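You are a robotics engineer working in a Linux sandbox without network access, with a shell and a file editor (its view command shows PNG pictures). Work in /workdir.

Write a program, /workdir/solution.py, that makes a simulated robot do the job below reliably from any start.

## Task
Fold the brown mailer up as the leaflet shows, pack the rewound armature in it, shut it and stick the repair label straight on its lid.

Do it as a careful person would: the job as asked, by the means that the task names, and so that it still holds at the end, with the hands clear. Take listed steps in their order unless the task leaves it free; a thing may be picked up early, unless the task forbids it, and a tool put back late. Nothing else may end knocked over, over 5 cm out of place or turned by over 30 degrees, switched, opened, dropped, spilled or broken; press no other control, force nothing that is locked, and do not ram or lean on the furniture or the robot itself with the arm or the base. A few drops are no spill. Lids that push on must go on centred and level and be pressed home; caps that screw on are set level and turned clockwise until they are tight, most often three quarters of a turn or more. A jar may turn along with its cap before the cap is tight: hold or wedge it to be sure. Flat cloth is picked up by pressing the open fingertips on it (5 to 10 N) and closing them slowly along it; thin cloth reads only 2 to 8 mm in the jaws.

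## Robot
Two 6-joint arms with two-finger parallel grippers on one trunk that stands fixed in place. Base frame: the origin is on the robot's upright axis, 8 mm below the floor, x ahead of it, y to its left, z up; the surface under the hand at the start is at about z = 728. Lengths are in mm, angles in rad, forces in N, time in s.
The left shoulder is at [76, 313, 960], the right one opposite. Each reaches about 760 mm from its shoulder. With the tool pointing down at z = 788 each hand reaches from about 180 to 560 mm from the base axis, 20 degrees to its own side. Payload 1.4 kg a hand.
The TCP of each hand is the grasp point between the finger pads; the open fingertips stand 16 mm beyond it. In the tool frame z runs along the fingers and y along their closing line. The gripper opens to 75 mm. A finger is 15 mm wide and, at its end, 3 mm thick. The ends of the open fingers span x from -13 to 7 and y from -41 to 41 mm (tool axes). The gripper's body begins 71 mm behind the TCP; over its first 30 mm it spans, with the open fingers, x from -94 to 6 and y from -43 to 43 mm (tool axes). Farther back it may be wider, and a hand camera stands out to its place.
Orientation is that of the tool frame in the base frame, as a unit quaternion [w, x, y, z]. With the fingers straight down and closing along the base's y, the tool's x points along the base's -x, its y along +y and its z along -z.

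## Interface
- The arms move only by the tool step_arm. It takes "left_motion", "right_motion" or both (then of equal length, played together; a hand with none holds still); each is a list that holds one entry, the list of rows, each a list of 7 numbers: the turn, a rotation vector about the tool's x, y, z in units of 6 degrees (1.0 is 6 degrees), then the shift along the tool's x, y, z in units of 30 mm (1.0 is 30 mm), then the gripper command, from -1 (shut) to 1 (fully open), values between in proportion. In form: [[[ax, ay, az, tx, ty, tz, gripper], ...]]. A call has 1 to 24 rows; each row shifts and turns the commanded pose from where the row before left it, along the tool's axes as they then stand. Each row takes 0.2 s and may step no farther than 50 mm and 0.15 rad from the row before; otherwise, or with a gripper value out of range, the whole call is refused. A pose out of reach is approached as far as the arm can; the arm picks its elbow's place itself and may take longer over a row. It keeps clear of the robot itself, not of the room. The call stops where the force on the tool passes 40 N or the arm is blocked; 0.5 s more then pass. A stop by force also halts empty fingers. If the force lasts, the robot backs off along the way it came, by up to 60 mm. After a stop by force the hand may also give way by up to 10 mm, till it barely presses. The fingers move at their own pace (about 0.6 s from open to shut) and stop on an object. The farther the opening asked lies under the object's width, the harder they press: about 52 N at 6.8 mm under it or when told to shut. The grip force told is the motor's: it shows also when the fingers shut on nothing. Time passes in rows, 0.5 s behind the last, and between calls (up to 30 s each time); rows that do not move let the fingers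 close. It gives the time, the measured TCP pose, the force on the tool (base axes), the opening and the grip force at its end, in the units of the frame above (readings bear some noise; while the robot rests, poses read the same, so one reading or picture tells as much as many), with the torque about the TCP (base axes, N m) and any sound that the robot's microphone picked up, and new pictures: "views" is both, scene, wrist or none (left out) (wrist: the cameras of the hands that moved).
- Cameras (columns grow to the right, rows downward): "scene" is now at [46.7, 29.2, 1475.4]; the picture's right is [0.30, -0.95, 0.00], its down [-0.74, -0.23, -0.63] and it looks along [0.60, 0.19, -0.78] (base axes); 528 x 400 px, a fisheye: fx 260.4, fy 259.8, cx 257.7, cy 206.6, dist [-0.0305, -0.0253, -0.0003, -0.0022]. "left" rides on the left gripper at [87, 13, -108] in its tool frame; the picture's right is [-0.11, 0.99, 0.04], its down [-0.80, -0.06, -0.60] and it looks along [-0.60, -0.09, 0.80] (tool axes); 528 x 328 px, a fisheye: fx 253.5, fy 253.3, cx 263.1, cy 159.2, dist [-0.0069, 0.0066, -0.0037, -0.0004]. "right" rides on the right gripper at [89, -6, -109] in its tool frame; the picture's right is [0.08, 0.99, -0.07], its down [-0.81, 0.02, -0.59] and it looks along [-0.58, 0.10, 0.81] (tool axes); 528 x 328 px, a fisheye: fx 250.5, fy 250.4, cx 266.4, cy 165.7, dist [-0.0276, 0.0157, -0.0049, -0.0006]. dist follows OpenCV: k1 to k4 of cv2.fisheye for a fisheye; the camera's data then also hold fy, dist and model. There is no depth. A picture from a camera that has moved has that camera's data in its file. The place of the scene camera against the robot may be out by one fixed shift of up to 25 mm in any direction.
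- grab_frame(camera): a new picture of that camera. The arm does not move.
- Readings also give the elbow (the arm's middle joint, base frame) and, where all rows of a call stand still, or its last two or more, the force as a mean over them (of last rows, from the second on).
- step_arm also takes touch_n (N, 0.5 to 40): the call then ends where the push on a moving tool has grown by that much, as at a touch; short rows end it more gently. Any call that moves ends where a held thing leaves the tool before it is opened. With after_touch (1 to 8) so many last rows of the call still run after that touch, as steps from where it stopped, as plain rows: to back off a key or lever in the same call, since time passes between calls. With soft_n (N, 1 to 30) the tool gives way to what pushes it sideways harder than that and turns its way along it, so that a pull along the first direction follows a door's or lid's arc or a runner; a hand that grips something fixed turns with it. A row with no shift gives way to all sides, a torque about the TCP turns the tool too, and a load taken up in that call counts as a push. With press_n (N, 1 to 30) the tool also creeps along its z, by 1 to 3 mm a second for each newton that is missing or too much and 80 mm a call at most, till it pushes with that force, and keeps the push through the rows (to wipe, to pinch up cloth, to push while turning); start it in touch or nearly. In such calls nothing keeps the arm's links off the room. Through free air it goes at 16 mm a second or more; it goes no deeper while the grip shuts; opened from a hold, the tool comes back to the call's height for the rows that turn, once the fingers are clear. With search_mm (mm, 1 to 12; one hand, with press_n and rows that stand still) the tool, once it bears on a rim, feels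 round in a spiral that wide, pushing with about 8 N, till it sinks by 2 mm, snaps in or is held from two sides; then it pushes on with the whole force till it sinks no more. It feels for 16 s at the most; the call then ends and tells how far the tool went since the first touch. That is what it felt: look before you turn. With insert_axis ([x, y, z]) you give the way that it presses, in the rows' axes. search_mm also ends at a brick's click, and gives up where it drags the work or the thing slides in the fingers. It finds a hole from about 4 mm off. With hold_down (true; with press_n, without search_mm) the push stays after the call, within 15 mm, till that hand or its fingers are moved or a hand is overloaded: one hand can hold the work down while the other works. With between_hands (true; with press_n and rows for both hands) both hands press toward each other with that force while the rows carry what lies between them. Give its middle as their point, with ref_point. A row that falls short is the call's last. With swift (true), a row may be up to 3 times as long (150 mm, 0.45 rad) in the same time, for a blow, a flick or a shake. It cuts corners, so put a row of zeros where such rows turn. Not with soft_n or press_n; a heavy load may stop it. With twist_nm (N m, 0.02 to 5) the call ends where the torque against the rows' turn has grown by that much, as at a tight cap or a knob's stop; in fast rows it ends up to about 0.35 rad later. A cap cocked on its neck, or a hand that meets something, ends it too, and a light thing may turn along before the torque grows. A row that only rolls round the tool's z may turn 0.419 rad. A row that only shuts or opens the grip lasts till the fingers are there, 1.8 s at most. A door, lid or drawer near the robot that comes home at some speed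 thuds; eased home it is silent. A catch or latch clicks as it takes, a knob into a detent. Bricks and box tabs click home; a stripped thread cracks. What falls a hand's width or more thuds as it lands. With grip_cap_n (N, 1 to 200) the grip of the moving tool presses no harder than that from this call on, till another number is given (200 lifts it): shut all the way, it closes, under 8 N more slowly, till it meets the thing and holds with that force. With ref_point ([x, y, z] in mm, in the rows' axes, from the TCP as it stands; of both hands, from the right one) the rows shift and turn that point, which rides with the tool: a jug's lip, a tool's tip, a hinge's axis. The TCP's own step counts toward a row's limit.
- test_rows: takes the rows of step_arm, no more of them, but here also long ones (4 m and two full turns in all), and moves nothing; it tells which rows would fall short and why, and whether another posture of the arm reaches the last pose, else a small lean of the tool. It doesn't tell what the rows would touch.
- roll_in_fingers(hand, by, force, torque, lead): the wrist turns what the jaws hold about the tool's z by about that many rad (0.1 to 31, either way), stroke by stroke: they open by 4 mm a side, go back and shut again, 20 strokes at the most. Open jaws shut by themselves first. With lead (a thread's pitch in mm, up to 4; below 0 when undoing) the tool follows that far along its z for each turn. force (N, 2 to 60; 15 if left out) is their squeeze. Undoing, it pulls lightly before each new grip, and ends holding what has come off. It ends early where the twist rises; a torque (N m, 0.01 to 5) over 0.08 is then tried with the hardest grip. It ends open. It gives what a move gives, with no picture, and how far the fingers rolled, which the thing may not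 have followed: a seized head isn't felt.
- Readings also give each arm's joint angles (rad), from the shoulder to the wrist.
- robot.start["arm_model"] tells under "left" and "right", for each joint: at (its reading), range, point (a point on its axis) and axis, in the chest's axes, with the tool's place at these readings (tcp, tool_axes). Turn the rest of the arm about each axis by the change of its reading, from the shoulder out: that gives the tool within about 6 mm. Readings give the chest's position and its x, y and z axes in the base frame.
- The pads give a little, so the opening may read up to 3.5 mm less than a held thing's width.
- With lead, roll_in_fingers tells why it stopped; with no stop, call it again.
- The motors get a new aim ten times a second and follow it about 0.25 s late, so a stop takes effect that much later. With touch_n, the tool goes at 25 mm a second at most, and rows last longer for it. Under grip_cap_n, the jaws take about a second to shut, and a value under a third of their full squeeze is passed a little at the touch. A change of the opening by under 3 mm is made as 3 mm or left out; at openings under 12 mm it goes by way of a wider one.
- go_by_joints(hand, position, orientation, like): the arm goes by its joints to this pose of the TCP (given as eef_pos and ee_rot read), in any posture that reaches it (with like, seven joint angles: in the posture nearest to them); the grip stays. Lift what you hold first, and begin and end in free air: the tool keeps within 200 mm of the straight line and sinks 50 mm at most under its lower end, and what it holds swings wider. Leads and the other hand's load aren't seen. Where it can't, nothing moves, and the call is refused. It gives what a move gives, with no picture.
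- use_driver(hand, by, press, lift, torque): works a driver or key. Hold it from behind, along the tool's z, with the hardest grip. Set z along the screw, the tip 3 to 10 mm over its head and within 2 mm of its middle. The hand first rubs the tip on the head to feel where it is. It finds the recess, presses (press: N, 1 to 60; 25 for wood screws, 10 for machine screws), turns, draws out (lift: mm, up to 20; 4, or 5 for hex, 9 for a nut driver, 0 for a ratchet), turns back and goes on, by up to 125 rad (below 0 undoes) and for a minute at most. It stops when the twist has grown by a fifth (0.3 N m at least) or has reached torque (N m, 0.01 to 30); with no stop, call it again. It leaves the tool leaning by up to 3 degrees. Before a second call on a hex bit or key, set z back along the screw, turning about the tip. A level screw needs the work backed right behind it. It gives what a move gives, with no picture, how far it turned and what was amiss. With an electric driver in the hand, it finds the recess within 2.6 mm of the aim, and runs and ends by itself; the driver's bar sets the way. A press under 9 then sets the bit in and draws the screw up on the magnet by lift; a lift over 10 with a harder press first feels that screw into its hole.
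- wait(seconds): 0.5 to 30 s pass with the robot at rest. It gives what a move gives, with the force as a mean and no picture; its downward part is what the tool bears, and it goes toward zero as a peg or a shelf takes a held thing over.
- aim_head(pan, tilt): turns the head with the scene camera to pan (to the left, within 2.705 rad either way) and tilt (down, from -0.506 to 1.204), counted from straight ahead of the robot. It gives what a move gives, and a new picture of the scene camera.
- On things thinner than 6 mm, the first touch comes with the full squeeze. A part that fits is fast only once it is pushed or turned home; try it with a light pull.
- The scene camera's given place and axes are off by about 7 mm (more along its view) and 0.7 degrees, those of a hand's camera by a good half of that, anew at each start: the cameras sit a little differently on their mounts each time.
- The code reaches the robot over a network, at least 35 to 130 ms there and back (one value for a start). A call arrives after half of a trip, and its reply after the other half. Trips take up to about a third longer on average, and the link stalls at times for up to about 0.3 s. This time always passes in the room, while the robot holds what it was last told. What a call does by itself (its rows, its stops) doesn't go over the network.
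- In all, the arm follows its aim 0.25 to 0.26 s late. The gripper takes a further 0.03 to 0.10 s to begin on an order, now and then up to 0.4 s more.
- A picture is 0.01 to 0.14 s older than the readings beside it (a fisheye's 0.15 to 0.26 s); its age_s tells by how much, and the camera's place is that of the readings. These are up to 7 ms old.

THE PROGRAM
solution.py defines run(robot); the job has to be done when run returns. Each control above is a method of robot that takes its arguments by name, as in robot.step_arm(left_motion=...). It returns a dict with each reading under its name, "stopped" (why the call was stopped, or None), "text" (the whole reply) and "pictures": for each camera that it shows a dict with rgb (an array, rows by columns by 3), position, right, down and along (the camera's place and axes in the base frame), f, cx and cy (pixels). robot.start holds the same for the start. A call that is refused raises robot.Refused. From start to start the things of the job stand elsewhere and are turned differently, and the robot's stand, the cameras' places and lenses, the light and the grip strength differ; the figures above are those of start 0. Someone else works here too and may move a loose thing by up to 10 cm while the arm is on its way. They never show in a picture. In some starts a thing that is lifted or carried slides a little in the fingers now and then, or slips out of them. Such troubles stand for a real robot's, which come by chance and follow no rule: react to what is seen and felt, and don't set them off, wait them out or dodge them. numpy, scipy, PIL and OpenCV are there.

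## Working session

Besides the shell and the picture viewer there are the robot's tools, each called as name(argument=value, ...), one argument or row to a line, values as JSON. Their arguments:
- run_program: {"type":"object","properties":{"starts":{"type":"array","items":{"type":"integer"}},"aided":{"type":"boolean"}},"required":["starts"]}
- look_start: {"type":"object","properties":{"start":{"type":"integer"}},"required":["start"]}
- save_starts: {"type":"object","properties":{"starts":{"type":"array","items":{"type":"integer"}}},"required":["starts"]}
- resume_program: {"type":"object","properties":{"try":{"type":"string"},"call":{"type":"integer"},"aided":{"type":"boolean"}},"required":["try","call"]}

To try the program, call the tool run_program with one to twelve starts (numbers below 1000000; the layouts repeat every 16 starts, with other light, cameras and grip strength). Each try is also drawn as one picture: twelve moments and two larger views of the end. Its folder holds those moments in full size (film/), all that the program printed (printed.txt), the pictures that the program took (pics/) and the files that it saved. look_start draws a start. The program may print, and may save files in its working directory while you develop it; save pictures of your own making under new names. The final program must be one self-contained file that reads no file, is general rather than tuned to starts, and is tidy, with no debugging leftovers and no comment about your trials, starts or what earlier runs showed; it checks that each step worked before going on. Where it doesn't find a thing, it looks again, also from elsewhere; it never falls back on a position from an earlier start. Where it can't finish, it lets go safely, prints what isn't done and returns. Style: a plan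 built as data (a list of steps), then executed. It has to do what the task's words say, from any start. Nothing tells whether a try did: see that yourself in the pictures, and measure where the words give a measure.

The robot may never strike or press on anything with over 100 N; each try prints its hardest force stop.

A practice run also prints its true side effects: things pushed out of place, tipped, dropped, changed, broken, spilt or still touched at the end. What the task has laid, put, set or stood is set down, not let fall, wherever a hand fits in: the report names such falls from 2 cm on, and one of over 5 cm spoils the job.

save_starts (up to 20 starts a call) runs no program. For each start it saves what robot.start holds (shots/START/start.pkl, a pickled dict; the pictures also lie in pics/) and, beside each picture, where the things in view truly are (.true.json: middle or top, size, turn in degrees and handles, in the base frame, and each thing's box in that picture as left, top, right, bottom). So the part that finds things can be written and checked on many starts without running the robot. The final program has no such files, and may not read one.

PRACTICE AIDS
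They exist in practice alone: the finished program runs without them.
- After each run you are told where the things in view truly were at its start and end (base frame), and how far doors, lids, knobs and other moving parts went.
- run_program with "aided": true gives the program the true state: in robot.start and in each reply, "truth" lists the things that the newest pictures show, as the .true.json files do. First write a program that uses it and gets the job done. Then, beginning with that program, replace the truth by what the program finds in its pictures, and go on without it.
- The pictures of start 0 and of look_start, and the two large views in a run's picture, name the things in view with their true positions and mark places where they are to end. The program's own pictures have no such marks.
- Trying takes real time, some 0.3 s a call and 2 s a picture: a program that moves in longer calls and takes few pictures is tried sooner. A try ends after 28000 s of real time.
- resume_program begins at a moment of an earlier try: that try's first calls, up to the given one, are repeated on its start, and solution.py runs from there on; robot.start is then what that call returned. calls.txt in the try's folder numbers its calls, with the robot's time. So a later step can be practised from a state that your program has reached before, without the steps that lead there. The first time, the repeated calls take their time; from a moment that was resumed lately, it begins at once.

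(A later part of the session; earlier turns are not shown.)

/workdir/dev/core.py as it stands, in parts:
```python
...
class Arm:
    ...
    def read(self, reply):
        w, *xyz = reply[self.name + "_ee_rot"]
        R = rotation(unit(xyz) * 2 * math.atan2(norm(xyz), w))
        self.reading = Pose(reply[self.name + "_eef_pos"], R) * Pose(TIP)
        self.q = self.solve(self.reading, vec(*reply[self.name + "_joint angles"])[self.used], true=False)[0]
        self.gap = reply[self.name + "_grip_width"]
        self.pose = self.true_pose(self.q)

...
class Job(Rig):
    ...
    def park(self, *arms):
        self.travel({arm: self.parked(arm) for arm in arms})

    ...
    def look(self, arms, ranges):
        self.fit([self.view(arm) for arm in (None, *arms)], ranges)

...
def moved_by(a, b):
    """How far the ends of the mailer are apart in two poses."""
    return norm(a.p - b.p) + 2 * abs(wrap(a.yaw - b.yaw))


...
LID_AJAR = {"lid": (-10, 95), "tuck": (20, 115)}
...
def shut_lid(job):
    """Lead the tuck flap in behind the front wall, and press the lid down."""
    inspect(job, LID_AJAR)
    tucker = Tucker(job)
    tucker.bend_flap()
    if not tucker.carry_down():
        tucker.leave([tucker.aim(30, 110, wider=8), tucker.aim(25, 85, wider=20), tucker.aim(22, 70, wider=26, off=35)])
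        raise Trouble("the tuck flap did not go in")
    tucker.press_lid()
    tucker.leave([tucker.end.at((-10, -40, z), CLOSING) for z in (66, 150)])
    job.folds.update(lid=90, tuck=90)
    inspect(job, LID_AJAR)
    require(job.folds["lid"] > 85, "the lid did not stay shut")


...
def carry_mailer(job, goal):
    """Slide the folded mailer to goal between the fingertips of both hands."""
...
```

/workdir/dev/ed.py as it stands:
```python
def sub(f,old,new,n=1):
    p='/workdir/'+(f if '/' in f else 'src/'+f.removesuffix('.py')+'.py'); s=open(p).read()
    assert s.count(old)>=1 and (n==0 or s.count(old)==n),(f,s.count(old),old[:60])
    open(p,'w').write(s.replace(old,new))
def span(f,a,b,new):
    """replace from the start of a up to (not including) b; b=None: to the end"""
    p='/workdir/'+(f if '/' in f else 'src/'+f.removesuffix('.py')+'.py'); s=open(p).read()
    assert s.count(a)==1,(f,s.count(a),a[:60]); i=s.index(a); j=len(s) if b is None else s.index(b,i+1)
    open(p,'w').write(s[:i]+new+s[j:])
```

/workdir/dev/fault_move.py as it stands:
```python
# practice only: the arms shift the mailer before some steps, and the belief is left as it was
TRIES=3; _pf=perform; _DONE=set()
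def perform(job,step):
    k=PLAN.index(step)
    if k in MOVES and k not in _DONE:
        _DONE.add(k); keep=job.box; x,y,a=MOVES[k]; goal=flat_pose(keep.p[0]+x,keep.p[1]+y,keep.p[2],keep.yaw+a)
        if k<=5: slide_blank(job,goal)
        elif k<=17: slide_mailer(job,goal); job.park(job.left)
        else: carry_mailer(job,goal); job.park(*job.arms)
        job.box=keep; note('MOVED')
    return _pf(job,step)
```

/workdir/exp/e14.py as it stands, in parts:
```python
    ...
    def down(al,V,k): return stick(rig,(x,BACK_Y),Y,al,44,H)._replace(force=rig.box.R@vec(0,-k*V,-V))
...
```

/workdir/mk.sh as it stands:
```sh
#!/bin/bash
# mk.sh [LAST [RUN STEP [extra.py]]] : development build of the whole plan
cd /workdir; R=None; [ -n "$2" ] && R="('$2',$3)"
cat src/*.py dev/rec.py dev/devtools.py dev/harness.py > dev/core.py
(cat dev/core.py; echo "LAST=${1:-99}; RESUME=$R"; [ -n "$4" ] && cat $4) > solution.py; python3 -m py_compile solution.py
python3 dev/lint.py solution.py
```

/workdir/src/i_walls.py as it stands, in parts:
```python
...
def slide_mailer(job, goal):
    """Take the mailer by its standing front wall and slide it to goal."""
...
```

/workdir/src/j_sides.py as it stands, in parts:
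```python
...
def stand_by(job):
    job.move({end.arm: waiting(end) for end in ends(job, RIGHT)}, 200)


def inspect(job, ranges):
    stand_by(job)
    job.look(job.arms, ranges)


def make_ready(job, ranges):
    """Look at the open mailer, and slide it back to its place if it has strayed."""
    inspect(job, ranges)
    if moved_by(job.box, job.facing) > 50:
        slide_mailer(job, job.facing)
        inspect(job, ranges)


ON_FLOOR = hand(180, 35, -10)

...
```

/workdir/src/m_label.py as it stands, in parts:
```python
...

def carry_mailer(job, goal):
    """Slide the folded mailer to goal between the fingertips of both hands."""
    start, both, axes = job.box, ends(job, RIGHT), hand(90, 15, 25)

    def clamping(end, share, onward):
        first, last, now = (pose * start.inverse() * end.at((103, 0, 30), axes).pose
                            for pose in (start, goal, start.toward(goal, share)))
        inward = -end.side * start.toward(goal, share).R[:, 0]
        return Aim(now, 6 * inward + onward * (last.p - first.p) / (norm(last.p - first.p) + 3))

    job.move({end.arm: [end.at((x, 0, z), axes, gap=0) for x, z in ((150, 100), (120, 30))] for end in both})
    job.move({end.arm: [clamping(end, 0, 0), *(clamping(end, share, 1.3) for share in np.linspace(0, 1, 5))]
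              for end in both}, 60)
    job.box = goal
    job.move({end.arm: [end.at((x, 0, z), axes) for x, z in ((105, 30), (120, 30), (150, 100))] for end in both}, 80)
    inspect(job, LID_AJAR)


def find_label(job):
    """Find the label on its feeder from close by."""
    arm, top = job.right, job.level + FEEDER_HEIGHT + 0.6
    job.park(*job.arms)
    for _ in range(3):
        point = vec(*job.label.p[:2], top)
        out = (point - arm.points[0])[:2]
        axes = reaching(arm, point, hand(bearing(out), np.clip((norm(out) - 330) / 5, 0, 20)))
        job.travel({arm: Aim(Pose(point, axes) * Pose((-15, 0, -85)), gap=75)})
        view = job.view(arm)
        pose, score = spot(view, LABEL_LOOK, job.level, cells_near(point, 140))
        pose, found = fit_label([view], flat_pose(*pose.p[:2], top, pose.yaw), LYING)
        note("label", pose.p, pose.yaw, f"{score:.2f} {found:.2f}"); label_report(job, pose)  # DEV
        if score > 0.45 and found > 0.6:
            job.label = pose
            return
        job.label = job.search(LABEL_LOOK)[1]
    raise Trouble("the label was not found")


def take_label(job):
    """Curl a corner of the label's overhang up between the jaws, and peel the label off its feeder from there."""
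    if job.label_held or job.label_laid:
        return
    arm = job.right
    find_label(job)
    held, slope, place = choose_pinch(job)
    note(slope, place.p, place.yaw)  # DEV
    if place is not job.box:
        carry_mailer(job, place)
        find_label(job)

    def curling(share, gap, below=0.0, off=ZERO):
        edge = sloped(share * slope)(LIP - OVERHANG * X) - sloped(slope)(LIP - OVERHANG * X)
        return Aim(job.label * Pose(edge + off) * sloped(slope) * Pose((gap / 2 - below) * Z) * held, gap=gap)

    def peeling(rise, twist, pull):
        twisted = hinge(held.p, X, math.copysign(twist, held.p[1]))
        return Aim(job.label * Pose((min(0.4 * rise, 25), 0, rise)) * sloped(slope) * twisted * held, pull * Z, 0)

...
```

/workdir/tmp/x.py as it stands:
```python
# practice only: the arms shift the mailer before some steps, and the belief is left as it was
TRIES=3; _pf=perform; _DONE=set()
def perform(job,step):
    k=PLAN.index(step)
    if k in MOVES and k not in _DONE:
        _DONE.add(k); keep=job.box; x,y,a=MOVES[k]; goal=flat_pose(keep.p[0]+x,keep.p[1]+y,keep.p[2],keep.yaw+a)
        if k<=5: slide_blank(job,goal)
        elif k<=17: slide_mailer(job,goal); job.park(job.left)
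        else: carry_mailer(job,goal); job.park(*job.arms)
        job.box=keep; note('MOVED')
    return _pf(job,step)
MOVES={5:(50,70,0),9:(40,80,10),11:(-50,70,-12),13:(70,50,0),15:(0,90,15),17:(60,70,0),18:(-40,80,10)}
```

```bash
cd /workdir && cat src/k_pack.py && cat src/c_mailer.py && cat dev/harness.py last.sh sum.sh && ls runs | tail -8
```

```text
# ---------------------------------------------------------------- the armature

DEPTH = 7.0                                          # of the fingertips below the axis of the held armature
PLAY = 14.0                                          # between its ends and the side walls
TRAY = np.array([[(x, y, CARD + CORE) for x in range(-55, 56)] for y in range(-25, 31)])
ARMATURE_PARTS = [np.array([(x, radius * cos(angle), CORE + radius * sin(angle)) for x in ends
                            for angle in range(0, 360, 30)])
                  for *ends, radius in [(-77, 77, 4), (-57, 66, 6.5), (-41, 37, 14), (-30, 25, 17.5), (37, 61, 11)]]
RIDGE = np.array([[(x, y, np.interp(abs(x), (27, 38), (17, 12))) for x in range(-38, 39)] for y in range(-6, 7)])


def fit_armature(views, guess):
    """The pose of the lying armature that explains the views best; it may lie either way round."""
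    close_ups = [CloseUp(view, guess(CORE * Z), not_bench) for view in views]

    def score(x):
        pose = flat_pose(x[0], x[1], guess.p[2], x[2])
        return sum(view.weight * view.outline_score([pose(part) for part in ARMATURE_PARTS]) for view in close_ups)

    starts = [vec(*guess.p[:2], guess.yaw + flip) for flip in (0, 180)]
    x, y, yaw = max((climb(score, start, start - 10, start + 10, vec(2, 2, 2)) for start in starts), key=score)
    return flat_pose(x, y, guess.p[2], yaw)


def armature_grip(arm, armature):
    """The pose of the fingertips around the core of the lying armature."""
    core, axis = armature(CORE * Z), armature.R[:, 0]
    lean = reaching(arm, core, hand(bearing(core - arm.points[0]) - 10 * arm.side))
    closing = unit(np.cross(lean[:, 2], axis * np.sign(axis @ lean[:, 0])))
    return Pose(core, np.c_[np.cross(closing, lean[:, 2]), closing, lean[:, 2]]) * Pose(DEPTH * Z)


def find_armature(job):
    """Find the armature from close by; gives the arm that then hovers near it."""
    for _ in range(4):
        arm = job.left if job.armature.p[1] > 0 else job.right
        job.travel({arm: Aim(armature_grip(arm, job.armature) * Pose((-5, 0, -135)), gap=75)})
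        view = job.view(arm)
        pose, score = spot(view, ARMATURE_LOOK, job.level, cells_near(job.armature.p, 160))
        note("armature", pose.p, pose.yaw, f"{score:.2f}")  # DEV
        if score > (0.5 if norm(pose.p - job.armature.p) < 40 else 0.66):
            expected, job.armature = job.armature, fit_armature([view], pose)
            if norm(job.armature.p - expected.p) < 25:
                return arm
        else:
            job.armature = job.search(ARMATURE_LOOK)[1]
    raise Trouble("the armature was not found")


def pick_armature(job):
    arm = find_armature(job)
    grip = armature_grip(arm, job.armature)
    job.move({arm: [Aim(grip * Pose(-70 * Z), gap=64), Aim(grip * Pose(-35 * Z))]})
    job.settle(arm, within=1.5)
    sunk = max(0, job.level + 2 + 35 * abs(grip.R[2, 1]) - grip.p[2])     # a leaning hand closes as it goes down
    job.move({arm: [Aim(grip * Pose(sunk / grip.R[2, 2] * Z)), Aim(grip, gap=38)]}, 45)
    job.grip(arm, 200)
    require(holds_armature(arm), "the armature was missed")
    return arm, grip


def holds_armature(arm):
    return 24 < arm.gap < 44


def shift_in_jaws(job, arm):
    """How far along the mailer the held armature sits off the middle of the jaws, by the copper ends of its core."""
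    view, expected = job.view(arm), Pose(arm.pose(-DEPTH * Z), job.box.R)
    wound = abs(RIDGE[..., 0]) > 27

    def contrast(shift):
        warmth = view.sample(view.project(expected(RIDGE + shift * X)), view.tints[0])
        return warmth[wound].mean() - warmth[~wound].mean()

    note("contrast", np.array([10 * contrast(s) for s in range(-32, 33, 8)]))  # DEV
    return max(range(-35, 36), key=contrast)


def set_armature_aside(job, place):
    arm, grip = pick_armature(job)
    held = grip.inverse()(job.armature(CORE * Z))
    axis = grip.R.T @ job.armature.R[:, 0]

    def carrying(point, yaw):
        """The hand keeps its slant along the armature, and leans only about the armature's axis."""
        turned = turn(Z, yaw - job.armature.yaw) @ grip.R
        wanted = reaching(arm, point, hand(0))[:, 2]
        axes = max((turn(turned @ axis, roll) @ turned for roll in range(-60, 61, 3)), key=lambda R: R[:, 2] @ wanted)
        return Pose(point + CORE * Z, axes) * Pose(-held)

    end = max((carrying(place.p, place.yaw + flip) for flip in (0, 180)),
              key=lambda pose: -pose.R[:, 0] @ (place.p - arm.points[0]))
    way = [grip.toward(end, share) for share in np.linspace(0, 1, 5)]
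    job.move({arm: [Aim(Pose(20 * Z) * pose, 4 * Z) for pose in way]}, 100)
    require(holds_armature(arm), "the armature slipped out")
    job.move({arm: [Aim(Pose(3 * Z) * end, 4 * Z), Aim(end)]}, 50)
    job.move({arm: [Aim(end, gap=60), Aim(end * Pose(-70 * Z))]}, 80)
    job.armature = place
    job.park(arm)


def is_packed(job):
    """Whether copper and steel show in the open mailer: they differ far more in warmth than card does."""
    views = [job.view(arm) for arm in (None, *job.arms)]
    job.fit(views, {"lid": (-15, 15)})
    warmths = [view.sample(view.project(job.box(TRAY)), view.tints[0]) for view in views]
    spreads = [np.ptp(np.percentile(warmth, (2, 98))) for warmth in warmths]
    note("packed", np.array(spreads))  # DEV
    return np.median(spreads) > 0.8


def pack(job):
    """Lower the armature into the mailer, clear of the places at both ends where the lid's wings come down."""
    make_ready(job, {})
    if is_packed(job):
        return
    job.park(*job.arms)
    arm, grip = pick_armature(job)
    axis = grip.R.T @ job.armature.R[:, 0]
    axes = hand(0 if arm is job.left else 180, math.degrees(math.atan(-axis[2] / axis[0])), 16 * arm.side)

    def holding(x, y, z, weight=4.0, gap=None):
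        return End(job, RIGHT).at(vec(x, y, z) + DEPTH * axes[:, 2], axes, weight * Z, gap)

    x, y, _ = job.box.inverse()(grip.p)
    wide = -arm.side * max(abs(x), 280)                          # of the lid's wing, if the hand has to pass that
    around = [holding(wide, y, 40), holding(-280 * arm.side, -25, 40)] if y > 0 else []
    job.move({arm: [Aim(Pose(20 * Z) * grip, 4 * Z), *around, holding(-225 * arm.side, -25, 40)]}, 100)
    other = End(job, arm.side)
    job.move({other.arm: waiting(other)}, 200)
    job.look([other.arm], {})
    job.park(other.arm)
    require(holds_armature(arm), "the armature slipped out")
    job.move({arm: [holding(-200 * arm.side, -25, 95), holding(0, -20, 95), holding(0, 2, 88)]}, 100)
    require(holds_armature(arm), "the armature slipped out")
    shift = shift_in_jaws(job, arm)
    note("shift", shift, (job.dev(job.robot.truth["rewound armature"]["centre"]) - arm.pose(-DEPTH * Z)) @ job.box.R)  # DEV
    middle = -np.clip(shift, -28, 28)
    job.move({arm: holding(middle, 2, 88)}, 100)
    job.settle(arm, within=1.2)
    job.move({arm: [holding(middle, 6, 30), holding(middle + PLAY + 10, 6, 30)]}, 60)
    require(holds_armature(arm), "the armature slipped out")
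    reached = job.box.inverse()(arm.pose(-DEPTH * Z))
    note("nudged", reached)  # DEV
    job.box = job.box * Pose((reached[0] - middle - PLAY) * X)   # the shaft has pushed it along
    job.move({arm: holding(middle, 6, 30)}, 60)
    job.settle(arm, within=1.2, tries=2)
    job.move({arm: [holding(middle, 6, 23), holding(middle, 6, 20, 0)]}, 60)
    note("down", job.box.inverse()(arm.pose(-DEPTH * Z)))  # DEV
    job.move({arm: holding(middle, 6, 21, 0, 2 * CORE + 10)}, 60)
    job.move({arm: [holding(middle, -4, 60, 0), holding(0, -25, 110, 0), holding(-190 * arm.side, -40, 150, 0)]})
    stand_by(job)
    require(is_packed(job), "the armature is not in the mailer")
    t = job.robot.truth["rewound armature"]; note("ARM", true_box(job.robot.truth).inverse()(t["centre"]), t["yaw"] - job.box.yaw, t["tilt"])  # DEV


# ---------------------------------------------------------------- the mailer

CARD = 3.0                                           # thickness
FRONT_Y, BACK_Y, LID_Y, TUCK_Y, END_Y = -46.4, 46.4, 105.4, 195.2, 247.4
WING_X, EAR_X, OUTER_X, TOP_X, INNER_X, END_X = 87.0, 95.0, 98.2, 157.3, 164.0, 221.5
WALL = 58.5                                          # from a wall's crease to its upper edge

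# A panel hangs on its parent by a crease through point along axis. Its outline runs clockwise in the flat blank.
Panel = namedtuple("Panel", "parent point axis outline")


def mirrored(outline):
    return [(-x, y) for x, y in reversed(outline)]


def make_panels():
    def whole(half):
        return half + mirrored(half)

    panels = {
        "floor": Panel(None, (0, 0), X, whole([(OUTER_X, BACK_Y), (OUTER_X, FRONT_Y)])),
        "front": Panel("floor", (0, FRONT_Y), -X,
                       whole([(EAR_X, FRONT_Y), (EAR_X, -104.8), (11, -104.8), (8, -97.5), (2, -94.3)])),
        "back": Panel("floor", (0, BACK_Y), X, whole([(EAR_X, LID_Y), (EAR_X, BACK_Y)])),
        "lid": Panel("back", (0, LID_Y), X, whole([(WING_X, TUCK_Y), (WING_X, LID_Y)])),
        "tuck": Panel("lid", (0, TUCK_Y), X,
                      whole([(60, END_Y), (69, 245.5), (76, 241), (81, 234), (83, 226), (83, TUCK_Y)])),
    }
    right = {
        "outer": ("floor", OUTER_X, [(OUTER_X, 48), (TOP_X, 48), (TOP_X, -48), (OUTER_X, -48)]),
        "top": ("outer", TOP_X, [(TOP_X, 44), (INNER_X, 44), (INNER_X, -44), (TOP_X, -44)]),
        "inner": ("top", INNER_X, [(INNER_X, 43.8), (END_X, 41.5), (END_X, -41.5), (INNER_X, -43.8)]),
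        "front ear": ("front", EAR_X, [(EAR_X, -49.5), (133, -49.5), (136.5, -53), (136.5, -87.5), (111, -102.3),
                                       (EAR_X, -103)]),
        "back ear": ("back", EAR_X, [(EAR_X, 103), (111, 102.3), (136.5, 87.5), (136.5, 53), (133, 49.5),
                                     (EAR_X, 49.5)]),
        "wing": ("lid", WING_X, [(WING_X, 187.5), (137, 171), (137, 146), (129, 134.5), (119, 123.5), (108, 115),
                                 (97, 110), (WING_X, 108)]),
    }
    for side in (1, -1):
        for name, (parent, x, outline) in right.items():
            panels[name, side] = Panel((parent, side) if parent in right else parent, (side * x, 0), -side * Y,
                                       outline if side > 0 else mirrored(outline))
    return panels


PANELS = make_panels()


def panel_poses(folds):
    """For each panel the motion that takes it from the flat blank to its place; folds holds the creases' angles."""
    poses = {None: Pose()}
    for name, panel in PANELS.items():
        poses[name] = poses[panel.parent] * hinge((*panel.point, CARD / 2), panel.axis, folds.get(name, 0.0))
    del poses[None]
    return poses


def outline_marks(outline, step):
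    """Points along a clockwise outline, and their outward normals."""
    corners, points, normals = np.c_[outline, np.zeros(len(outline))], [], []
    for a, b in zip(corners, np.roll(corners, -1, axis=0)):
        count = int(norm(b - a) // step)
        points += [a + (b - a) * (k + 0.5) / count for k in range(count)]
        normals += [unit(np.cross(Z, b - a))] * count
    return np.array(points), np.array(normals)


def edge_marks(name):
    """The marks of a panel in the flat blank, and which of them lie on a free edge."""
    points, normals = outline_marks(PANELS[name].outline, 4)
    free = [all(cv2.pointPolygonTest(np.float32(panel.outline), (float(x), float(y)), False) < 0
                for panel in PANELS.values()) for x, y, _ in points + 4 * normals]
    return points + CARD / 2 * Z, normals, np.array(free)


MARKS = {name: edge_marks(name) for name in PANELS}
BLANK_POINTS = np.vstack([points[free] for points, _, free in MARKS.values()])
BLANK_NORMALS = np.vstack([normals[free] for _, normals, free in MARKS.values()])


# development harness: runs PLAN[FIRST:LAST], logs truth against belief, saves the job's state after each step
import time as _time
from collections import defaultdict
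def true_things(job,cams=('scene',)):
    job.robot.tag='dev'; T={}
    for c in cams:
        for t in job.robot.grab_frame(camera=c).get('truth',[]): T[t['name']]=t
    job.robot.tag=''; return T
FOLDNAME={'front wall':'front','back wall':'back','lid':'lid','tuck flap':'tuck'}
for s_,n_ in ((-1,'left'),(1,'right')):
    for a_,b_ in (('outer wall','outer'),('wall top','top'),('inner wall','inner'),('front ear','front ear'),('back ear','back ear'),('lid wing','wing')): FOLDNAME[n_+' '+a_]=(b_,s_)
def report(job,tag='',T=None):
    T=T or job.robot.truth; m=T.get('brown mailer'); o=[]
    if m and job.box:
        true=flat_pose(*(vec(*m['centre'])-1.5*Z),m['yaw']) if job.folds.get('lid',0)<60 else true_box(T)
        if 'learn' in tag: o+=['frame',true.p-job.box.p]; job.dev=job.box*true.inverse()
        e=job.box.inverse()*getattr(job,'dev',Pose())*true; b=tuple(int(v) for v in(*true.p[:2],true.yaw))
        if ':' in tag: o+=[b]
        if max(*abs(e.p[:2]),abs(e.yaw))>1.5: o+=[f'err {e.p[0]:.0f},{e.p[1]:.0f},{e.yaw:.0f}']
        if m['tilt']>1: o+=[f"tilt {m['tilt']}"]
    for n,t in sorted(T.items()):
        if 'now' in t:
            k=SHORT[n[13:]]; b=job.folds.get(FOLDNAME[n[13:]],0)
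            if abs(t['now']-_SEEN.get(k,0))>2.5 or 'look' in tag and abs(b-t['now'])>9: o.append(f"{k}={t['now']:.0f}"+(f"({b:.0f})" if abs(b-t['now'])>3 and 'look' in tag else '')); _SEEN[k]=t['now']
    if ':' in tag: note(*(f'UNR {k[0]}:{k[1]}{k[2]}{v}' for k,v in _UN.items()),f'#{job.robot.n}',tag,*o); print(); _UN.clear()
    else: note(tag,*o)
def peek(job,tag=''):
    true_things(job,('right','left','scene')); report(job,' .'+tag)
def label_report(job,seen=None):
    T={**job.robot.truth,**({} if seen else true_things(job,('left','scene')))}; t=T.get('repair label'); true=flat_pose(*t['centre'],t['yaw']+90); m=T['brown mailer lid']
    if seen: e=seen.inverse()*job.dev*true; note('lab.err',e.p,wrap((job.dev*true).yaw-bearing(seen.R[:,1])+90),'tilt',t['tilt'])
    else:
        b=true_box(T); e=(b*LABEL_PLACE).inverse()*true; note('LAB',e.p,e.yaw,'tilt',t['tilt'],'z',np.array(t['foot_top_z'])-b.p[2],'lid',m['now'])
def feeder(job):
    T=true_things(job,('scene','right')); l=T.get('repair label',{}); note('feeder',T.get('label feeder',{}).get('centre'),l.get('centre'),l.get('tilt'))
def true_box(T):
    w=T['brown mailer front wall']; yaw=bearing(-vec(*w['axis'])); return flat_pose(*(w['pivot']+46.4*turn(Z,yaw)[:,1]-1.5*Z),yaw)
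def save_state(job,k):
    r=job.robot; job.robot=None
    class P(pickle.Pickler):
        def persistent_id(s,o): return o.__name__ if isinstance(o,type) and globals().get(o.__name__) is o else None
    with open(f'state{k}.pkl','wb') as f: P(f).dump((job,r.n))
    job.robot=r
def load_state(path):
    class U(pickle.Unpickler):
        def persistent_load(s,n): return globals()[n]
    return U(open(path,'rb')).load()
def run(robot):
    robot=dev_start(robot); first=0
    if RESUME:
        import glob
        first=RESUME[1]; job,robot.n=load_state(sorted(glob.glob(f'/workdir/runs/{RESUME[0]}*/state{first}.pkl'),key=len)[0]); job.robot=robot; job.__dict__={**Job(robot).__dict__,**job.__dict__} if 'arm_model' in robot.start else {'card_seen':{c:[.41] for c in('scene','left','right')},'bench_seen':defaultdict(list),'bench_tints':None,'lid_bent':0,'label_held':None,'label_laid':False,**job.__dict__}
    else: job=Job(robot)
    _JOB[0]=job
    k=first; fails=[]
    while k<min(LAST,len(PLAN)):
        step=PLAN[k]
        try: ok=perform(job,step)
        except Exception as e:
            note('CRASH',repr(e),[(f.name,f.lineno) for f in traceback.extract_tb(e.__traceback__)[1:7]]); report(job,f'{k}:x'); break
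        if not ok:
            fails.append(k)
            if fails.count(k)>=(min(TRIES,step.tries) if k>4 else step.tries): report(job,f'{k}:x'); break
            k-=step.back; continue
        report(job,f'{k}:{step.action.__name__}'); k+=1
        save_state(job,k)
    note('cpu',_time.process_time())
_row_to=Arm.row_to; _JOB=[None]
def _watch(arm,aim):
    job=_JOB[0]
    if job and job.bench and aim.pose.p[2]<job.level+90:
        r=job.bench.room_for([aim.pose])
        if r<12:
            f=[f for f in traceback.extract_stack() if f.name not in('_watch','move','travel','park','<listcomp>','<dictcomp>','push_against','settle','touch_down','swing')][-1]
            if f.name!='take_label': k=('NEAR '+f.name,'',arm.name[0]); _UN[k]=min(_UN.get(k,99),int(r))
    return _row_to(arm,aim)
Arm.row_to=_watch
#!/bin/bash
# last.sh [n]: out.txt of the latest run (all its starts)
N=${1:-$(ls /workdir/runs | tail -1 | cut -c1-3)}
for d in /workdir/runs/${N}_*; do echo "== $(basename $d)"; cat $d/out.txt; done
#!/bin/bash
# sum.sh [FROM [TO]]: brief account of runs; steps with trouble in full
cd /workdir; python3 - "$@" <<'PY'
import sys,glob,re; sys.path.insert(0,'dev')
from geo import log
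import numpy as np
S={'front wall':'F','back wall':'B','lid':'lid','tuck flap':'tuck'}
for s_ in ('left','right'):
    for a_,b_ in (('outer wall','o'),('wall top','t'),('inner wall','i'),('front ear','fe'),('back ear','be'),('lid wing','w')): S[s_+' '+a_]=s_[0].upper()+b_
runs=sorted(glob.glob('runs/[0-9]*'),key=lambda r:(r[5:8],int(r.split('start')[1]))); a=sys.argv[1:] or [runs[-1][5:8]]
for r in [r for r in runs if int(a[0])<=int(r[5:8])<=int(a[-1] if len(a)>1 else 999)]:
    try: t=open(r+'/out.txt').read()
    except OSError: print('==',r[5:],open(r+'/printed.txt').read().strip()[-600:]); continue
    steps=re.findall(r'#(\d+) (\d+):',t); L=log(r[5:]+'/')if 0 else log(r[5:]+'\0'*0) ; T={}; first={}; moved={}; at={}
    off=int(open(r+'/calls.txt').read().strip().split('\n')[-1].split()[0])-(len(L)-1)
    for i,(nm,kw,o,tag) in enumerate(L):
        for x in o.get('truth') or []:
            if 'now' in x: T[S[x['name'][13:]]]=int(round(x['now']))
            elif not x['name'].startswith(('brown','rewound')):
                d=np.linalg.norm(np.subtract(x['centre'],first.setdefault(x['name'],x['centre'])))
                if d>3.5 and (x['name']!='repair label' or 17 not in at): moved[x['name']]=(moved.get(x['name'],(i+off,))[0],int(d))
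        for n,k in steps:
            if int(n)==i+off: at[int(k)]=dict(T)
    g=lambda k,*n:'/'.join(str(at[k].get(x)) for x in n) if k in at else '-'
    print('==',r[5:],'last',':'.join(steps[-1]) if steps else None,'slides',len(re.findall(r'^(?:.*?\| )?\d+ -?\d+ -?\d+ \|.*3:turn',t,re.M)) and len(re.findall(r'(?:^|(?<=\| ))\d+ -?\d+ -?\d+ (?=\|)',t,re.M))-1,'FB',g(7,'F','B'),g(10,'F','B'),'ears',g(10,'Lfe','Lbe','Rfe','Rbe'),'draws',t.count('.drawn'),g(12,'Lt','Rt'),'wings',g(16,'Lw','Rw','tuck'),'lid',g(17,'lid','tuck'),*re.findall(r'ARM [^]]*',t)[-1:],*re.findall(r'LAB [^t]*',t)[-1:],*[f'LEANT{i+off}' for i,x in enumerate(L) if 'leant' in x[2].get('text','')],moved or '',*re.findall(r'NEAR \S+',t),*['STOP '+x[:34]+y[-20:] for x,y in re.findall(r'STOPPED (?:row \d+ )?([^[]*)\[([^|]*)',t)])
    for l in t.strip().split('\n'):
        if not re.search(r'#\d+ \d+:',l) and not l.startswith('cpu') or 'CRASH' in l: print('   ',l[-700:])
PY
128_start1007
128_start1008
128_start1009
129_start69
130_start69
131_start69
132_start72
132_start78
```

```bash
cd /workdir && for d in runs/132_*; do echo == $d; tail -n 9 $d/out.txt | cut -c1-900; ls $d | head -50 | tr '\n' ' '; done
```

```text
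== runs/132_start72
MOVED |  look err 2,-1,0 |  look |  .tilt err -1,-7,0 tilt 2 B=78 |  .scooped err -6,-7,1 B=83 lid=7 Ri=10 Ro=24 Rt=11 |  .rolled err -6,-7,1 Rfe=93 Ri=66 Ro=90 Rt=92 |  .open err -5,-6,1 Rfe=89 Ri=109 Rt=71 |  .drawn err -5,-6,1 Ri=102 Rt=78 |  .open err -1,-7,2 |  .drawn err -1,-7,2 |  .open err 0,-7,2 tilt 3 B=87 |  .drawn err 0,-7,2 lid=4 Rt=80 |  .top92 err 0,-7,2 Ri=85 Rt=95 | True |  look err -2,-2,0 Ro=90(102) | #398 11:roll_side (375, 47, -84) err -2,-2,0 | 
 look err -3,-1,0 Ro=90(102) |  .tilt err -4,-4,0 tilt 9 |  .scooped err 1,-4,0 tilt 4 Li=9 Lo=27 Lt=10 lid=7 |  .rolled err 1,-4,0 Lfe=94 Li=58 Lo=90 Lt=99 lid=2 |  .open err -1,-2,-1 Lfe=89 Li=104 Lt=77 |  .drawn err -1,-2,-1 F=89 Li=99 Lt=81 |  .top91 err -2,-2,-1 Li=84 Lt=95 | True |  look err -2,-1,0 Ro=90(102) | #458 12:roll_side (375, 49, -84) err -2,-1,0 | 
MOVED |  look Ro=90(102) |  look err -2,-1,0 Ro=90(102) |  look err -2,-1,1 Ro=90(102) | packed [0.1 0.3 0.2] | armature [352. 376. 726.5] 0.0 0.88 |  look err -3,0,0 Ro=90(102) | contrast [-5. -4.9 -4.5 0.2 10.8 5.2 -1. -1.2 -2.1] | shift 1 [5.5 -2.2 0.7] | nudged [22.8 6.9 36.2] | down [-0.3 5.3 19.5] |  look err -3,-1,1 Ro=90(102) | packed [1.1 1.6 1.8] | ARM [0.1 8.9 21.5] -1.4 11 | #518 13:pack (384, 24, -83) err -3,-1,1 | 
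 look err -4,-2,1 Ro=90(102) |  look err -2,-2,0 Lw=93(82) Ro=90(102) | #536 14:fold_wing (384, 24, -83) err -2,-2,0 | 
MOVED |  look err -3,-1,1 B=90 Lw=92(82) Ro=90(102) | fold the lid's right wing: the front wall was missed
 look err -1,6,4 Lw=92(82) lid=37(0) Rw=-5(0) Ro=90(102) tuck=-28(0) |  look err -2,6,7 Lw=92(82) lid=55(0) Rw=-25(0) Ro=90(102) tuck=-44(0) | fold the lid's right wing: the tuck flap was missed
 look err -3,6,6 Lw=92(82) lid=55(0) Rw=-25(0) Ro=90(102) tuck=-44(0) | fold the lid's right wing: the tuck flap was missed
#603 15:x (397, 48, -76) err -3,6,6 | 
cpu 95.7 | 
calls.txt film film.png log.pkl out.txt pics printed.txt solution.py state1.pkl state10.pkl state11.pkl state12.pkl state13.pkl state14.pkl state15.pkl state2.pkl state3.pkl state4.pkl state5.pkl state6.pkl state7.pkl state8.pkl state9.pkl == runs/132_start78
MOVED |  look |  look |  .tilt err -1,-5,0 tilt 3 B=82 |  .scooped err -3,-2,0 B=88 lid=3 Ri=9 Ro=26 Rt=10 |  .rolled err -4,-3,0 Rfe=91 Ri=62 Ro=89 Rt=97 |  .open err -2,-1,1 Ri=105 Rt=75 |  .drawn err -2,-1,1 Ri=98 Rt=82 |  .top94 err -2,-1,1 F=88 Ri=93 Rt=86 |  .top88 Ri=84 Rt=95 | True |  look lid=0 | #397 11:roll_side (389, 8, -85) | 
 look |  .tilt tilt 7 B=90 |  .scooped err 3,1,-0 Li=8 Lo=27 Lt=9 |  .rolled err 3,1,-0 Lbe=90 Lfe=94 Li=58 Lo=90 Lt=99 |  .open err 1,3,-1 Lfe=90 Li=108 Lt=70 |  .drawn err 1,3,-1 |  .open err 0,3,-2 Li=104 Lt=77 |  .drawn err 0,3,-2 Li=100 Lt=81 |  .top94 err 1,2,-1 Li=90 Lt=89 |  .top90 err 1,2,-1 Li=86 Lt=93 | True |  look | #475 12:roll_side (389, 8, -85) | 
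MOVED |  look |  look |  look | packed [0.1 0.3 0.1] | armature [388. 408. 721.7] 45.0 0.92 |  look | contrast [-3.6 -3.2 -0.4 11.6 3.3 -1.9 -1.6 -2.7 -2.4] | shift -7 [1. 0. -2.2] | nudged [31. 5.4 35. ] | down [6.1 5.3 24. ] |  look | packed [1.2 1.6 1.6] | ARM [-0.5 7.9 21.5] -0.8 11 | #539 13:pack (394, -7, -84) | 
 look |  look Lw=93(90) | #557 14:fold_wing (393, -7, -84) | 
MOVED |  look | STOPPED row 1 (left hand): the held thing left the tool; the commanded pose is now [(1366, 'slide_mailer'), (362, 'settle')] | fold the lid's right wing: the front wall was missed
 look err -1,6,5 lid=36(-1) Rw=-5(0) tuck=-26(0) |  look err -2,12,9 lid=55(-1) Rw=-25(0) tuck=-47(0) | fold the lid's right wing: the tuck flap was missed
 look err -3,14,9 lid=55(-1) Rw=-25(0) tuck=-47(0) | fold the lid's right wing: the tuck flap was missed
#627 15:x (400, 17, -76) err -3,14,9 | 
cpu 97.9 | 
calls.txt film film.png log.pkl out.txt pics printed.txt solution.py state1.pkl state10.pkl state11.pkl state12.pkl state13.pkl state14.pkl state15.pkl state2.pkl state3.pkl state4.pkl state5.pkl state6.pkl state7.pkl state8.pkl state9.pkl 
```

```bash
cd /workdir && cat > tmp/e.py <<'EOF'
import sys; sys.path.insert(0,'dev'); from ed import *
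sub('src/j_sides.py','''def inspect(job, ranges):
    stand_by(job)
    job.look(job.arms, ranges)
''','''def inspect(job, ranges):
    """Look at the mailer from both ends; once more if it is not where it was expected."""
    for _ in range(2):
        expected = job.box
        stand_by(job)
        job.look(job.arms, ranges)
        if moved_by(expected, job.box) < 35:
            break
''')
sub('dev/fault_move.py','''elif k<=17: slide_mailer(job,goal); job.park(job.left)
        else: carry_mailer(job,goal); job.park(*job.arms)''','''elif k<=15: slide_mailer(job,goal); job.park(job.left)
        else: f=dict(job.folds); carry_mailer(job,goal); job.park(*job.arms); job.folds=f''')
EOF
python3 tmp/e.py; (cat dev/fault_move.py; echo "MOVES={15:(0,90,15),16:(40,-80,-12),17:(60,70,0),18:(-40,80,10)}") > tmp/x.py; ./mk.sh 99 132_start72 15 tmp/x.py; cat dev/ed.py
```

```text
def sub(f,old,new,n=1):
    p='/workdir/'+(f if '/' in f else 'src/'+f.removesuffix('.py')+'.py'); s=open(p).read()
    assert s.count(old)>=1 and (n==0 or s.count(old)==n),(f,s.count(old),old[:60])
    open(p,'w').write(s.replace(old,new))
def span(f,a,b,new):
    """replace from the start of a up to (not including) b; b=None: to the end"""
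    p='/workdir/'+(f if '/' in f else 'src/'+f.removesuffix('.py')+'.py'); s=open(p).read()
    assert s.count(a)==1,(f,s.count(a),a[:60]); i=s.index(a); j=len(s) if b is None else s.index(b,i+1)
    open(p,'w').write(s[:i]+new+s[j:])
```

resume_program(
  try="132_start72",
  call=536,
  aided=true,
)

```text
start 72: the program ran to its end; ended at 1178 s after 346 calls; force stops 0; side effects: none; picture: runs/133_start72/film.png
truly, at the start (base frame, mm): brown mailer middle [323.0, -43.0, 728.0], turned -96.0 degrees; rewound armature middle [318.0, 256.0, 745.0], turned -40.0 degrees; brown mailer inside top [327.0, -43.0, 730.0], turned -96.0 degrees; repair label middle [262.0, -366.0, 802.0], turned -106.0 degrees; brown mailer left outer wall middle [336.0, 85.0, 728.0], turned to -0.0 degrees (shut 90.0, open 0.0); brown mailer left wall top middle [339.0, 117.0, 728.0], turned to -0.0 degrees (shut 90.0, open 0.0); brown mailer right outer wall middle [310.0, -170.0, 728.0], turned to -0.0 degrees (shut 90.0, open 0.0); brown mailer right back ear middle [386.0, -165.0, 728.0], turned to 0.0 degrees (shut 90.0, open 0.0); brown mailer right wall top middle [307.0, -203.0, 728.0], turned to -0.0 degrees (shut 90.0, open 0.0); brown mailer left inner wall middle [342.0, 149.0, 728.0], turned to -0.0 degrees (shut 90.0, open 0.0); brown mailer left front ear middle [260.0, 79.0, 728.0], turned to -0.0 degrees (shut 90.0, open 0.0); brown mailer right inner wall middle [304.0, -235.0, 728.0], turned to -0.0 degrees (shut 90.0, open 0.0); brown mailer left back ear middle [408.0, 64.0, 728.0], turned to 0.0 degrees (shut 90.0, open 0.0); brown mailer right front ear middle [238.0, -150.0, 728.0], turned to -0.0 degrees (shut 90.0, open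 0.0); brown mailer right lid wing middle [462.0, -165.0, 728.0], turned to 0.0 degrees (shut 90.0, open 0.0); brown mailer back wall middle [399.0, -50.0, 728.0], turned to -0.0 degrees (shut 90.0, open 0.0)
truly, at the end (base frame, mm): brown mailer middle [419.0, 111.0, 728.0], turned -104.0 degrees; repair label middle [262.0, -366.0, 802.0], turned -106.0 degrees; label feeder middle [310.0, -379.0, 764.0], turned -106.0 degrees; brown mailer left lid wing middle [438.0, 196.0, 797.0], turned to 92.4 degrees (shut 90.0, open 0.0); brown mailer left wall top middle [443.0, 204.0, 787.0], turned to 93.8 degrees (shut 90.0, open 0.0); brown mailer tuck flap middle [368.0, 125.0, 842.0], turned to 32.8 degrees (shut 90.0, open 0.0); brown mailer left outer wall middle [444.0, 207.0, 758.0], turned to 89.6 degrees (shut 90.0, open 0.0); brown mailer left inner wall middle [442.0, 200.0, 758.0], turned to 85.4 degrees (shut 90.0, open 0.0); brown mailer lid middle [428.0, 109.0, 814.0], turned to 53.1 degrees (shut 90.0, open 0.0); brown mailer front wall middle [375.0, 123.0, 758.0], turned to 91.0 degrees (shut 90.0, open 0.0); brown mailer right lid wing middle [395.0, 28.0, 797.0], turned to 91.0 degrees (shut 90.0, open 0.0); brown mailer right wall top middle [396.0, 19.0, 787.0], turned to 93.6 degrees (shut 90.0, open 0.0); brown mailer right outer wall middle [395.0, 16.0, 758.0], turned to 89.6 degrees (shut 90.0, open 0.0); leaflet middle [685.0, -201.0, 860.0], turned -101.0 degrees
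truly, parts that move: brown mailer left outer wall turns from 90 (shut) to 0 (open) degrees: -0 at the start, -0 to 90.4 on the way, 89.6 at the end; brown mailer left wall top turns from 90 (shut) to 0 (open) degrees: -0 at the start, -1.5 to 98.9 on the way, 93.8 at the end; brown mailer right outer wall turns from 90 (shut) to 0 (open) degrees: -0 at the start, -0 to 91 on the way, 89.6 at the end; brown mailer right back ear turns from 90 (shut) to 0 (open) degrees: 0 at the start, -21.5 to 154.7 on the way, 89.4 at the end; brown mailer right wall top turns from 90 (shut) to 0 (open) degrees: -0 at the start, -0 to 94.6 on the way, 93.6 at the end; brown mailer left inner wall turns from 90 (shut) to 0 (open) degrees: -0 at the start, -0.3 to 106.3 on the way, 85.4 at the end; brown mailer left front ear turns from 90 (shut) to 0 (open) degrees: -0 at the start, -18.8 to 172 on the way, 90 at the end; brown mailer right inner wall turns from 90 (shut) to 0 (open) degrees: -0 at the start, -0 to 111.3 on the way, 85.7 at the end
```

```bash
cd /workdir && ./last.sh | cut -c1-1200
```

```text
== 133_start72
MOVED |  look err -3,-2,1 B=90 F=90 Lbe=89 Lfe=89 Li=85(90) Lw=92(82) Lo=90 Lt=94(90) lid=4(0) Rfe=89 Ri=85(90) Ro=90(102) Rt=94(90) |  look err -2,-2,1 Lw=92(82) Ro=90(102) |  look err -2,-1,0 Lw=92(82) Ro=90(102) |  look err -2,-2,0 Lw=92(82) Rw=91(97) Ro=90(102) | #581 15:fold_wing (388, 49, -83) err -2,-2,0 | 
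 look err -3,-1,1 Lw=92(82) Ro=90(102) | MOVED |  look err -2,-1,1 Lw=92(82) Ro=90(102) |  look err -3,-0,0 Lw=92(82) Ro=90(102) |  look err -2,-1,1 Lw=92(82) Ro=90(102) |  .tuck err -1,19,-1 lid=8 tuck=69 |  look Lw=92(82) Ro=90(102) tuck=39 | #627 16:fold_tuck (407, 39, -87) | 
 look err -3,-1,-1 Lw=92(82) Ro=90(102) | MOVED |  look err -3,-1,0 Lw=92(82) Ro=90(102) |  look err -2,-0,-0 Lw=92(82) Ro=90(102) |  .-2,1 err -2,-1,-1 lid=11 tuck=43 |  .-3,1 err -2,-2,-1 lid=14 tuck=49 |  .-1,5 err -2,-2,-1 lid=18 |  .-6,7 err -2,-3,-1 tuck=39 |  .-8,14 err -2,-3,-1 |  .-3,13 err -2,-3,-1 lid=28 |  .24,9 err -4,-6,-3 lid=63 |  .5,-5 err -2,-0,-3 lid=56 |  .-4,-5 err -2,-0,-3 lid=59 |  .-3,-2 err -2,-1,-3 lid=66 |  .-1,-1 err -2,-1,-3 lid=76 |  .1,2 err -3,-2,-3 lid=86 tuck=36 |  .pressed err -3,-2,-3 tuck=32 |  look Lw=92(82) lid=53 Ro=90(102) | shut the lid: the lid did not stay shut
 look Lw=92(82) Ro=90(102) |  .-16,-7 err -1,-4,-2 lid=60 tuck=37 |  .-9,-5 err -1,-5,-3 lid=71 |  .-16,-13 err -1,-11,-6 |  .-18,-13 err -1,-11,-6 lid=66 |  .-14,-11 err -1,-11,-6 |  .-6,-5 err -1,-12,-6 lid=81 |  .-6,-3 err -1,-12,-6 lid=87 tuck=33 |  .-8,-3 err -1,-12,-6 |  .-8,-3 err -1,-12,-6 |  .-7,-3 err -1,-12,-6 |  .-7,-3 err -1,-12,-6 |  .-7,-3 err -1,-12,-6 |  .-7,-2 err -1,-12,-6 |  .-7,-2 err -1,-12,-6 |  .-6,-2 err -1,-12,-6 |  .-6,-2 err -1,-12,-6 |  .pressed err 4,-32,-9 |  look err -2,-1,-0 Lw=92(82) lid=53 Ro=90(102) |  look err -2,-1,-0 Lw=92(82) Ro=90(102) | shut the lid: the lid did not stay shut
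 look err -2,-1,0 Lw=92(82) Ro=90(102) |  .-15,-8 err -2,-3,-1 lid=60 tuck=37 |  .-11,-7 err -3,-6,-2 lid=70 |  .-20,-15 err -3,-12,-5 lid=65 |  .-19,-14 err -4,-13,-5 |  .-14,-11 err -4,-13,-5 |  .-7,-5 err -4,-13,-5 lid=80 |  .-6,-4 err -4,-13,-5 lid=86 |  .-7,-3 err -4,-13,-5 |  .-7,-3 err -4,-13,-5 tuck=34 |  .-7,-3 err -4,-13,-5 |  .-6,-3 err -4,-13,-5 |  .-6,-3 err -4,-13,-5 |  .-6,-3 err -4,-13,-5 tuck=32 |  .pressed err -1,-20,-5 |  look err -2,-1,-0 Lw=92(82) lid=53 Ro=90(102) | shut the lid: the lid did not stay shut
UNR bend_flap:1849l(19, 10, '34') UNR NEAR bend_flap:r-41 UNR bend_flap:1851l(19, 10, '34') UNR bend_flap:1852l(16, 8, '34') UNR follow:1840l(9, 4, '34') UNR NEAR follow:r-18 UNR NEAR press_lid:r-18 UNR NEAR leave:r-41 UNR let_go:943l(9, 0, '4') UNR swing:921l(9, 0, '4') #882 17:x (419, 111, -104) err -2,-1,-0 | 
cpu 50.4 | 
```

```bash
cd /workdir && cat > tmp/e.py <<'EOF'
import sys; sys.path.insert(0,'dev'); from ed import *
s=open('src/m_label.py').read()
i=s.index('def carry_mailer'); j=s.index('def find_label')
carry=s[i:j].replace('    inspect(job, LID_AJAR)\n','')
open('src/m_label.py','w').write(s[:i]+s[j:])
sub('m_label','''        carry_mailer(job, place)
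''','''        carry_mailer(job, place)
        inspect(job, LID_AJAR)
''')
span('j_sides','def make_ready','ON_FLOOR =',carry+'''def make_ready(job, ranges, slide=slide_mailer):
    """Look at the open mailer, and slide it back to its place if it has strayed."""
    inspect(job, ranges)
    if moved_by(job.box, job.facing) > 50:
        slide(job, job.facing)
        inspect(job, ranges)


''')
sub('l_lid','''and press the lid down."""
    inspect(job, LID_AJAR)
''','''and press the lid down."""
    make_ready(job, LID_AJAR, carry_mailer)
''')
sub('dev/fault_move.py','f=dict(job.folds); carry_mailer(job,goal); job.park(*job.arms); job.folds=f','carry_mailer(job,goal); stand_by(job); job.park(*job.arms)')
EOF
python3 tmp/e.py; sed -n 1,60p src/j_sides.py; (cat dev/fault_move.py; echo "MOVES={17:(60,70,0),18:(-40,80,10)}") > tmp/x.py; ./mk.sh 99 133_start72 17 tmp/x.py; grep -n "^62[5-9]" runs/133_start72/calls.txt | cut -c1-100; head -3 runs/133_start72/calls.txt | cut -c1-150
```

```text
# ---------------------------------------------------------------- the ears and side walls

def ends(job, side):
    return End(job, side), End(job, -side)


def waiting(end):
    """Beside the mailer, clear of it and with a view of it."""
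    return end.at((195, 10, 150), hand(180, 35), gap=75)


def stand_by(job):
    job.move({end.arm: waiting(end) for end in ends(job, RIGHT)}, 200)


def inspect(job, ranges):
    """Look at the mailer from both ends; once more if it is not where it was expected."""
    for _ in range(2):
        expected = job.box
        stand_by(job)
        job.look(job.arms, ranges)
        if moved_by(expected, job.box) < 35:
            break


def carry_mailer(job, goal):
    """Slide the folded mailer to goal between the fingertips of both hands."""
    start, both, axes = job.box, ends(job, RIGHT), hand(90, 15, 25)

    def clamping(end, share, onward):
        first, last, now = (pose * start.inverse() * end.at((103, 0, 30), axes).pose
                            for pose in (start, goal, start.toward(goal, share)))
        inward = -end.side * start.toward(goal, share).R[:, 0]
        return Aim(now, 6 * inward + onward * (last.p - first.p) / (norm(last.p - first.p) + 3))

    job.move({end.arm: [end.at((x, 0, z), axes, gap=0) for x, z in ((150, 100), (120, 30))] for end in both})
    job.move({end.arm: [clamping(end, 0, 0), *(clamping(end, share, 1.3) for share in np.linspace(0, 1, 5))]
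              for end in both}, 60)
    job.box = goal
    job.move({end.arm: [end.at((x, 0, z), axes) for x, z in ((105, 30), (120, 30), (150, 100))] for end in both}, 80)


def make_ready(job, ranges, slide=slide_mailer):
    """Look at the open mailer, and slide it back to its place if it has strayed."""
    inspect(job, ranges)
    if moved_by(job.box, job.facing) > 50:
        slide(job, job.facing)
        inspect(job, ranges)


ON_FLOOR = hand(180, 35, -10)


def hold_floor(job, end):
    job.move({end.arm: end.at((100, -15, 100), ON_FLOOR, gap=0)})
    press_down(job, end.arm, end.at, 15, 0, ON_FLOOR, 16)


def leave_floor(job, end):
    job.move({end.arm: [end.at((15, 0, 4), ON_FLOOR), end.at((20, -8, 95), ON_FLOOR), waiting(end)._replace(gap=0)]})
625:625 943.5 s grab_frame
626:626 943.5 s grab_frame
627:627 943.6 s grab_frame
628:628 949.7 s step_arm
629:629 952.7 s step_arm
1 0.8 s go_by_joints
2 1.6 s go_by_joints
3 4.4 s step_arm
```

resume_program(
  try="133_start72",
  call=627,
  aided=true,
)

```text
start 72: the program ran to its end; ended at 1184 s after 190 calls; force stops 1, the hardest at 40 N; side effects: none; picture: runs/134_start72/film.png
truly, at the start (base frame, mm): brown mailer middle [323.0, -43.0, 728.0], turned -96.0 degrees; rewound armature middle [318.0, 256.0, 745.0], turned -40.0 degrees; brown mailer inside top [327.0, -43.0, 730.0], turned -96.0 degrees; repair label middle [262.0, -366.0, 802.0], turned -106.0 degrees; brown mailer left outer wall middle [336.0, 85.0, 728.0], turned to -0.0 degrees (shut 90.0, open 0.0); brown mailer left wall top middle [339.0, 117.0, 728.0], turned to -0.0 degrees (shut 90.0, open 0.0); brown mailer right outer wall middle [310.0, -170.0, 728.0], turned to -0.0 degrees (shut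 90.0, open 0.0); brown mailer right back ear middle [386.0, -165.0, 728.0], turned to 0.0 degrees (shut 90.0, open 0.0); brown mailer right wall top middle [307.0, -203.0, 728.0], turned to -0.0 degrees (shut 90.0, open 0.0); brown mailer left inner wall middle [342.0, 149.0, 728.0], turned to -0.0 degrees (shut 90.0, open 0.0); brown mailer left front ear middle [260.0, 79.0, 728.0], turned to -0.0 degrees (shut 90.0, open 0.0); brown mailer right inner wall middle [304.0, -235.0, 728.0], turned to -0.0 degrees (shut 90.0, open 0.0); brown mailer left back ear middle [408.0, 64.0, 728.0], turned to 0.0 degrees (shut 90.0, open 0.0); brown mailer right front ear middle [238.0, -150.0, 728.0], turned to -0.0 degrees (shut 90.0, open 0.0); brown mailer right lid wing middle [462.0, -165.0, 728.0], turned to 0.0 degrees (shut 90.0, open 0.0); brown mailer back wall middle [399.0, -50.0, 728.0], turned to -0.0 degrees (shut 90.0, open 0.0)
truly, at the end (base frame, mm): brown mailer middle [364.0, 95.0, 728.0], turned -71.0 degrees; repair label middle [375.0, 74.0, 787.0], turned -70.0 degrees; label feeder middle [309.0, -375.0, 764.0], turned -110.0 degrees; brown mailer left wall top middle [333.0, 185.0, 787.0], turned to 93.1 degrees (shut 90.0, open 0.0); brown mailer left outer wall middle [332.0, 188.0, 758.0], turned to 89.6 degrees (shut 90.0, open 0.0); brown mailer left lid wing middle [338.0, 177.0, 764.0], turned to 92.3 degrees (shut 90.0, open 0.0); brown mailer left inner wall middle [334.0, 181.0, 758.0], turned to 86.2 degrees (shut 90.0, open 0.0); brown mailer lid middle [365.0, 95.0, 785.0], turned to 91.5 degrees (shut 90.0, open 0.0); brown mailer back wall middle [408.0, 110.0, 758.0], turned to 91.3 degrees (shut 90.0, open 0.0); brown mailer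 front wall middle [320.0, 79.0, 758.0], turned to 89.1 degrees (shut 90.0, open 0.0); brown mailer right wall top middle [396.0, 5.0, 787.0], turned to 92.5 degrees (shut 90.0, open 0.0); brown mailer right inner wall middle [395.0, 9.0, 759.0], turned to 86.8 degrees (shut 90.0, open 0.0); brown mailer right outer wall middle [397.0, 2.0, 758.0], turned to 89.5 degrees (shut 90.0, open 0.0); leaflet middle [685.0, -201.0, 860.0], turned -101.0 degrees
truly, parts that move: brown mailer left outer wall turns from 90 (shut) to 0 (open) degrees: -0 at the start, -0 to 90.4 on the way, 89.6 at the end; brown mailer left wall top turns from 90 (shut) to 0 (open) degrees: -0 at the start, -0 to 94.8 on the way, 93.1 at the end; brown mailer right outer wall turns from 90 (shut) to 0 (open) degrees: -0 at the start, -0 to 90.4 on the way, 89.5 at the end; brown mailer right back ear turns from 90 (shut) to 0 (open) degrees: 0 at the start, 0 to 0 on the way, 0 at the end; brown mailer right wall top turns from 90 (shut) to 0 (open) degrees: -0 at the start, -0 to 94.2 on the way, 92.5 at the end; brown mailer left inner wall turns from 90 (shut) to 0 (open) degrees: -0 at the start, -0 to 86.2 on the way, 86.2 at the end; brown mailer left front ear turns from 90 (shut) to 0 (open) degrees: -0 at the start, -0 to 90 on the way, 89.8 at the end; brown mailer right inner wall turns from 90 (shut) to 0 (open) degrees: -0 at the start, -0 to 86.8 on the way, 86.8 at the end
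```

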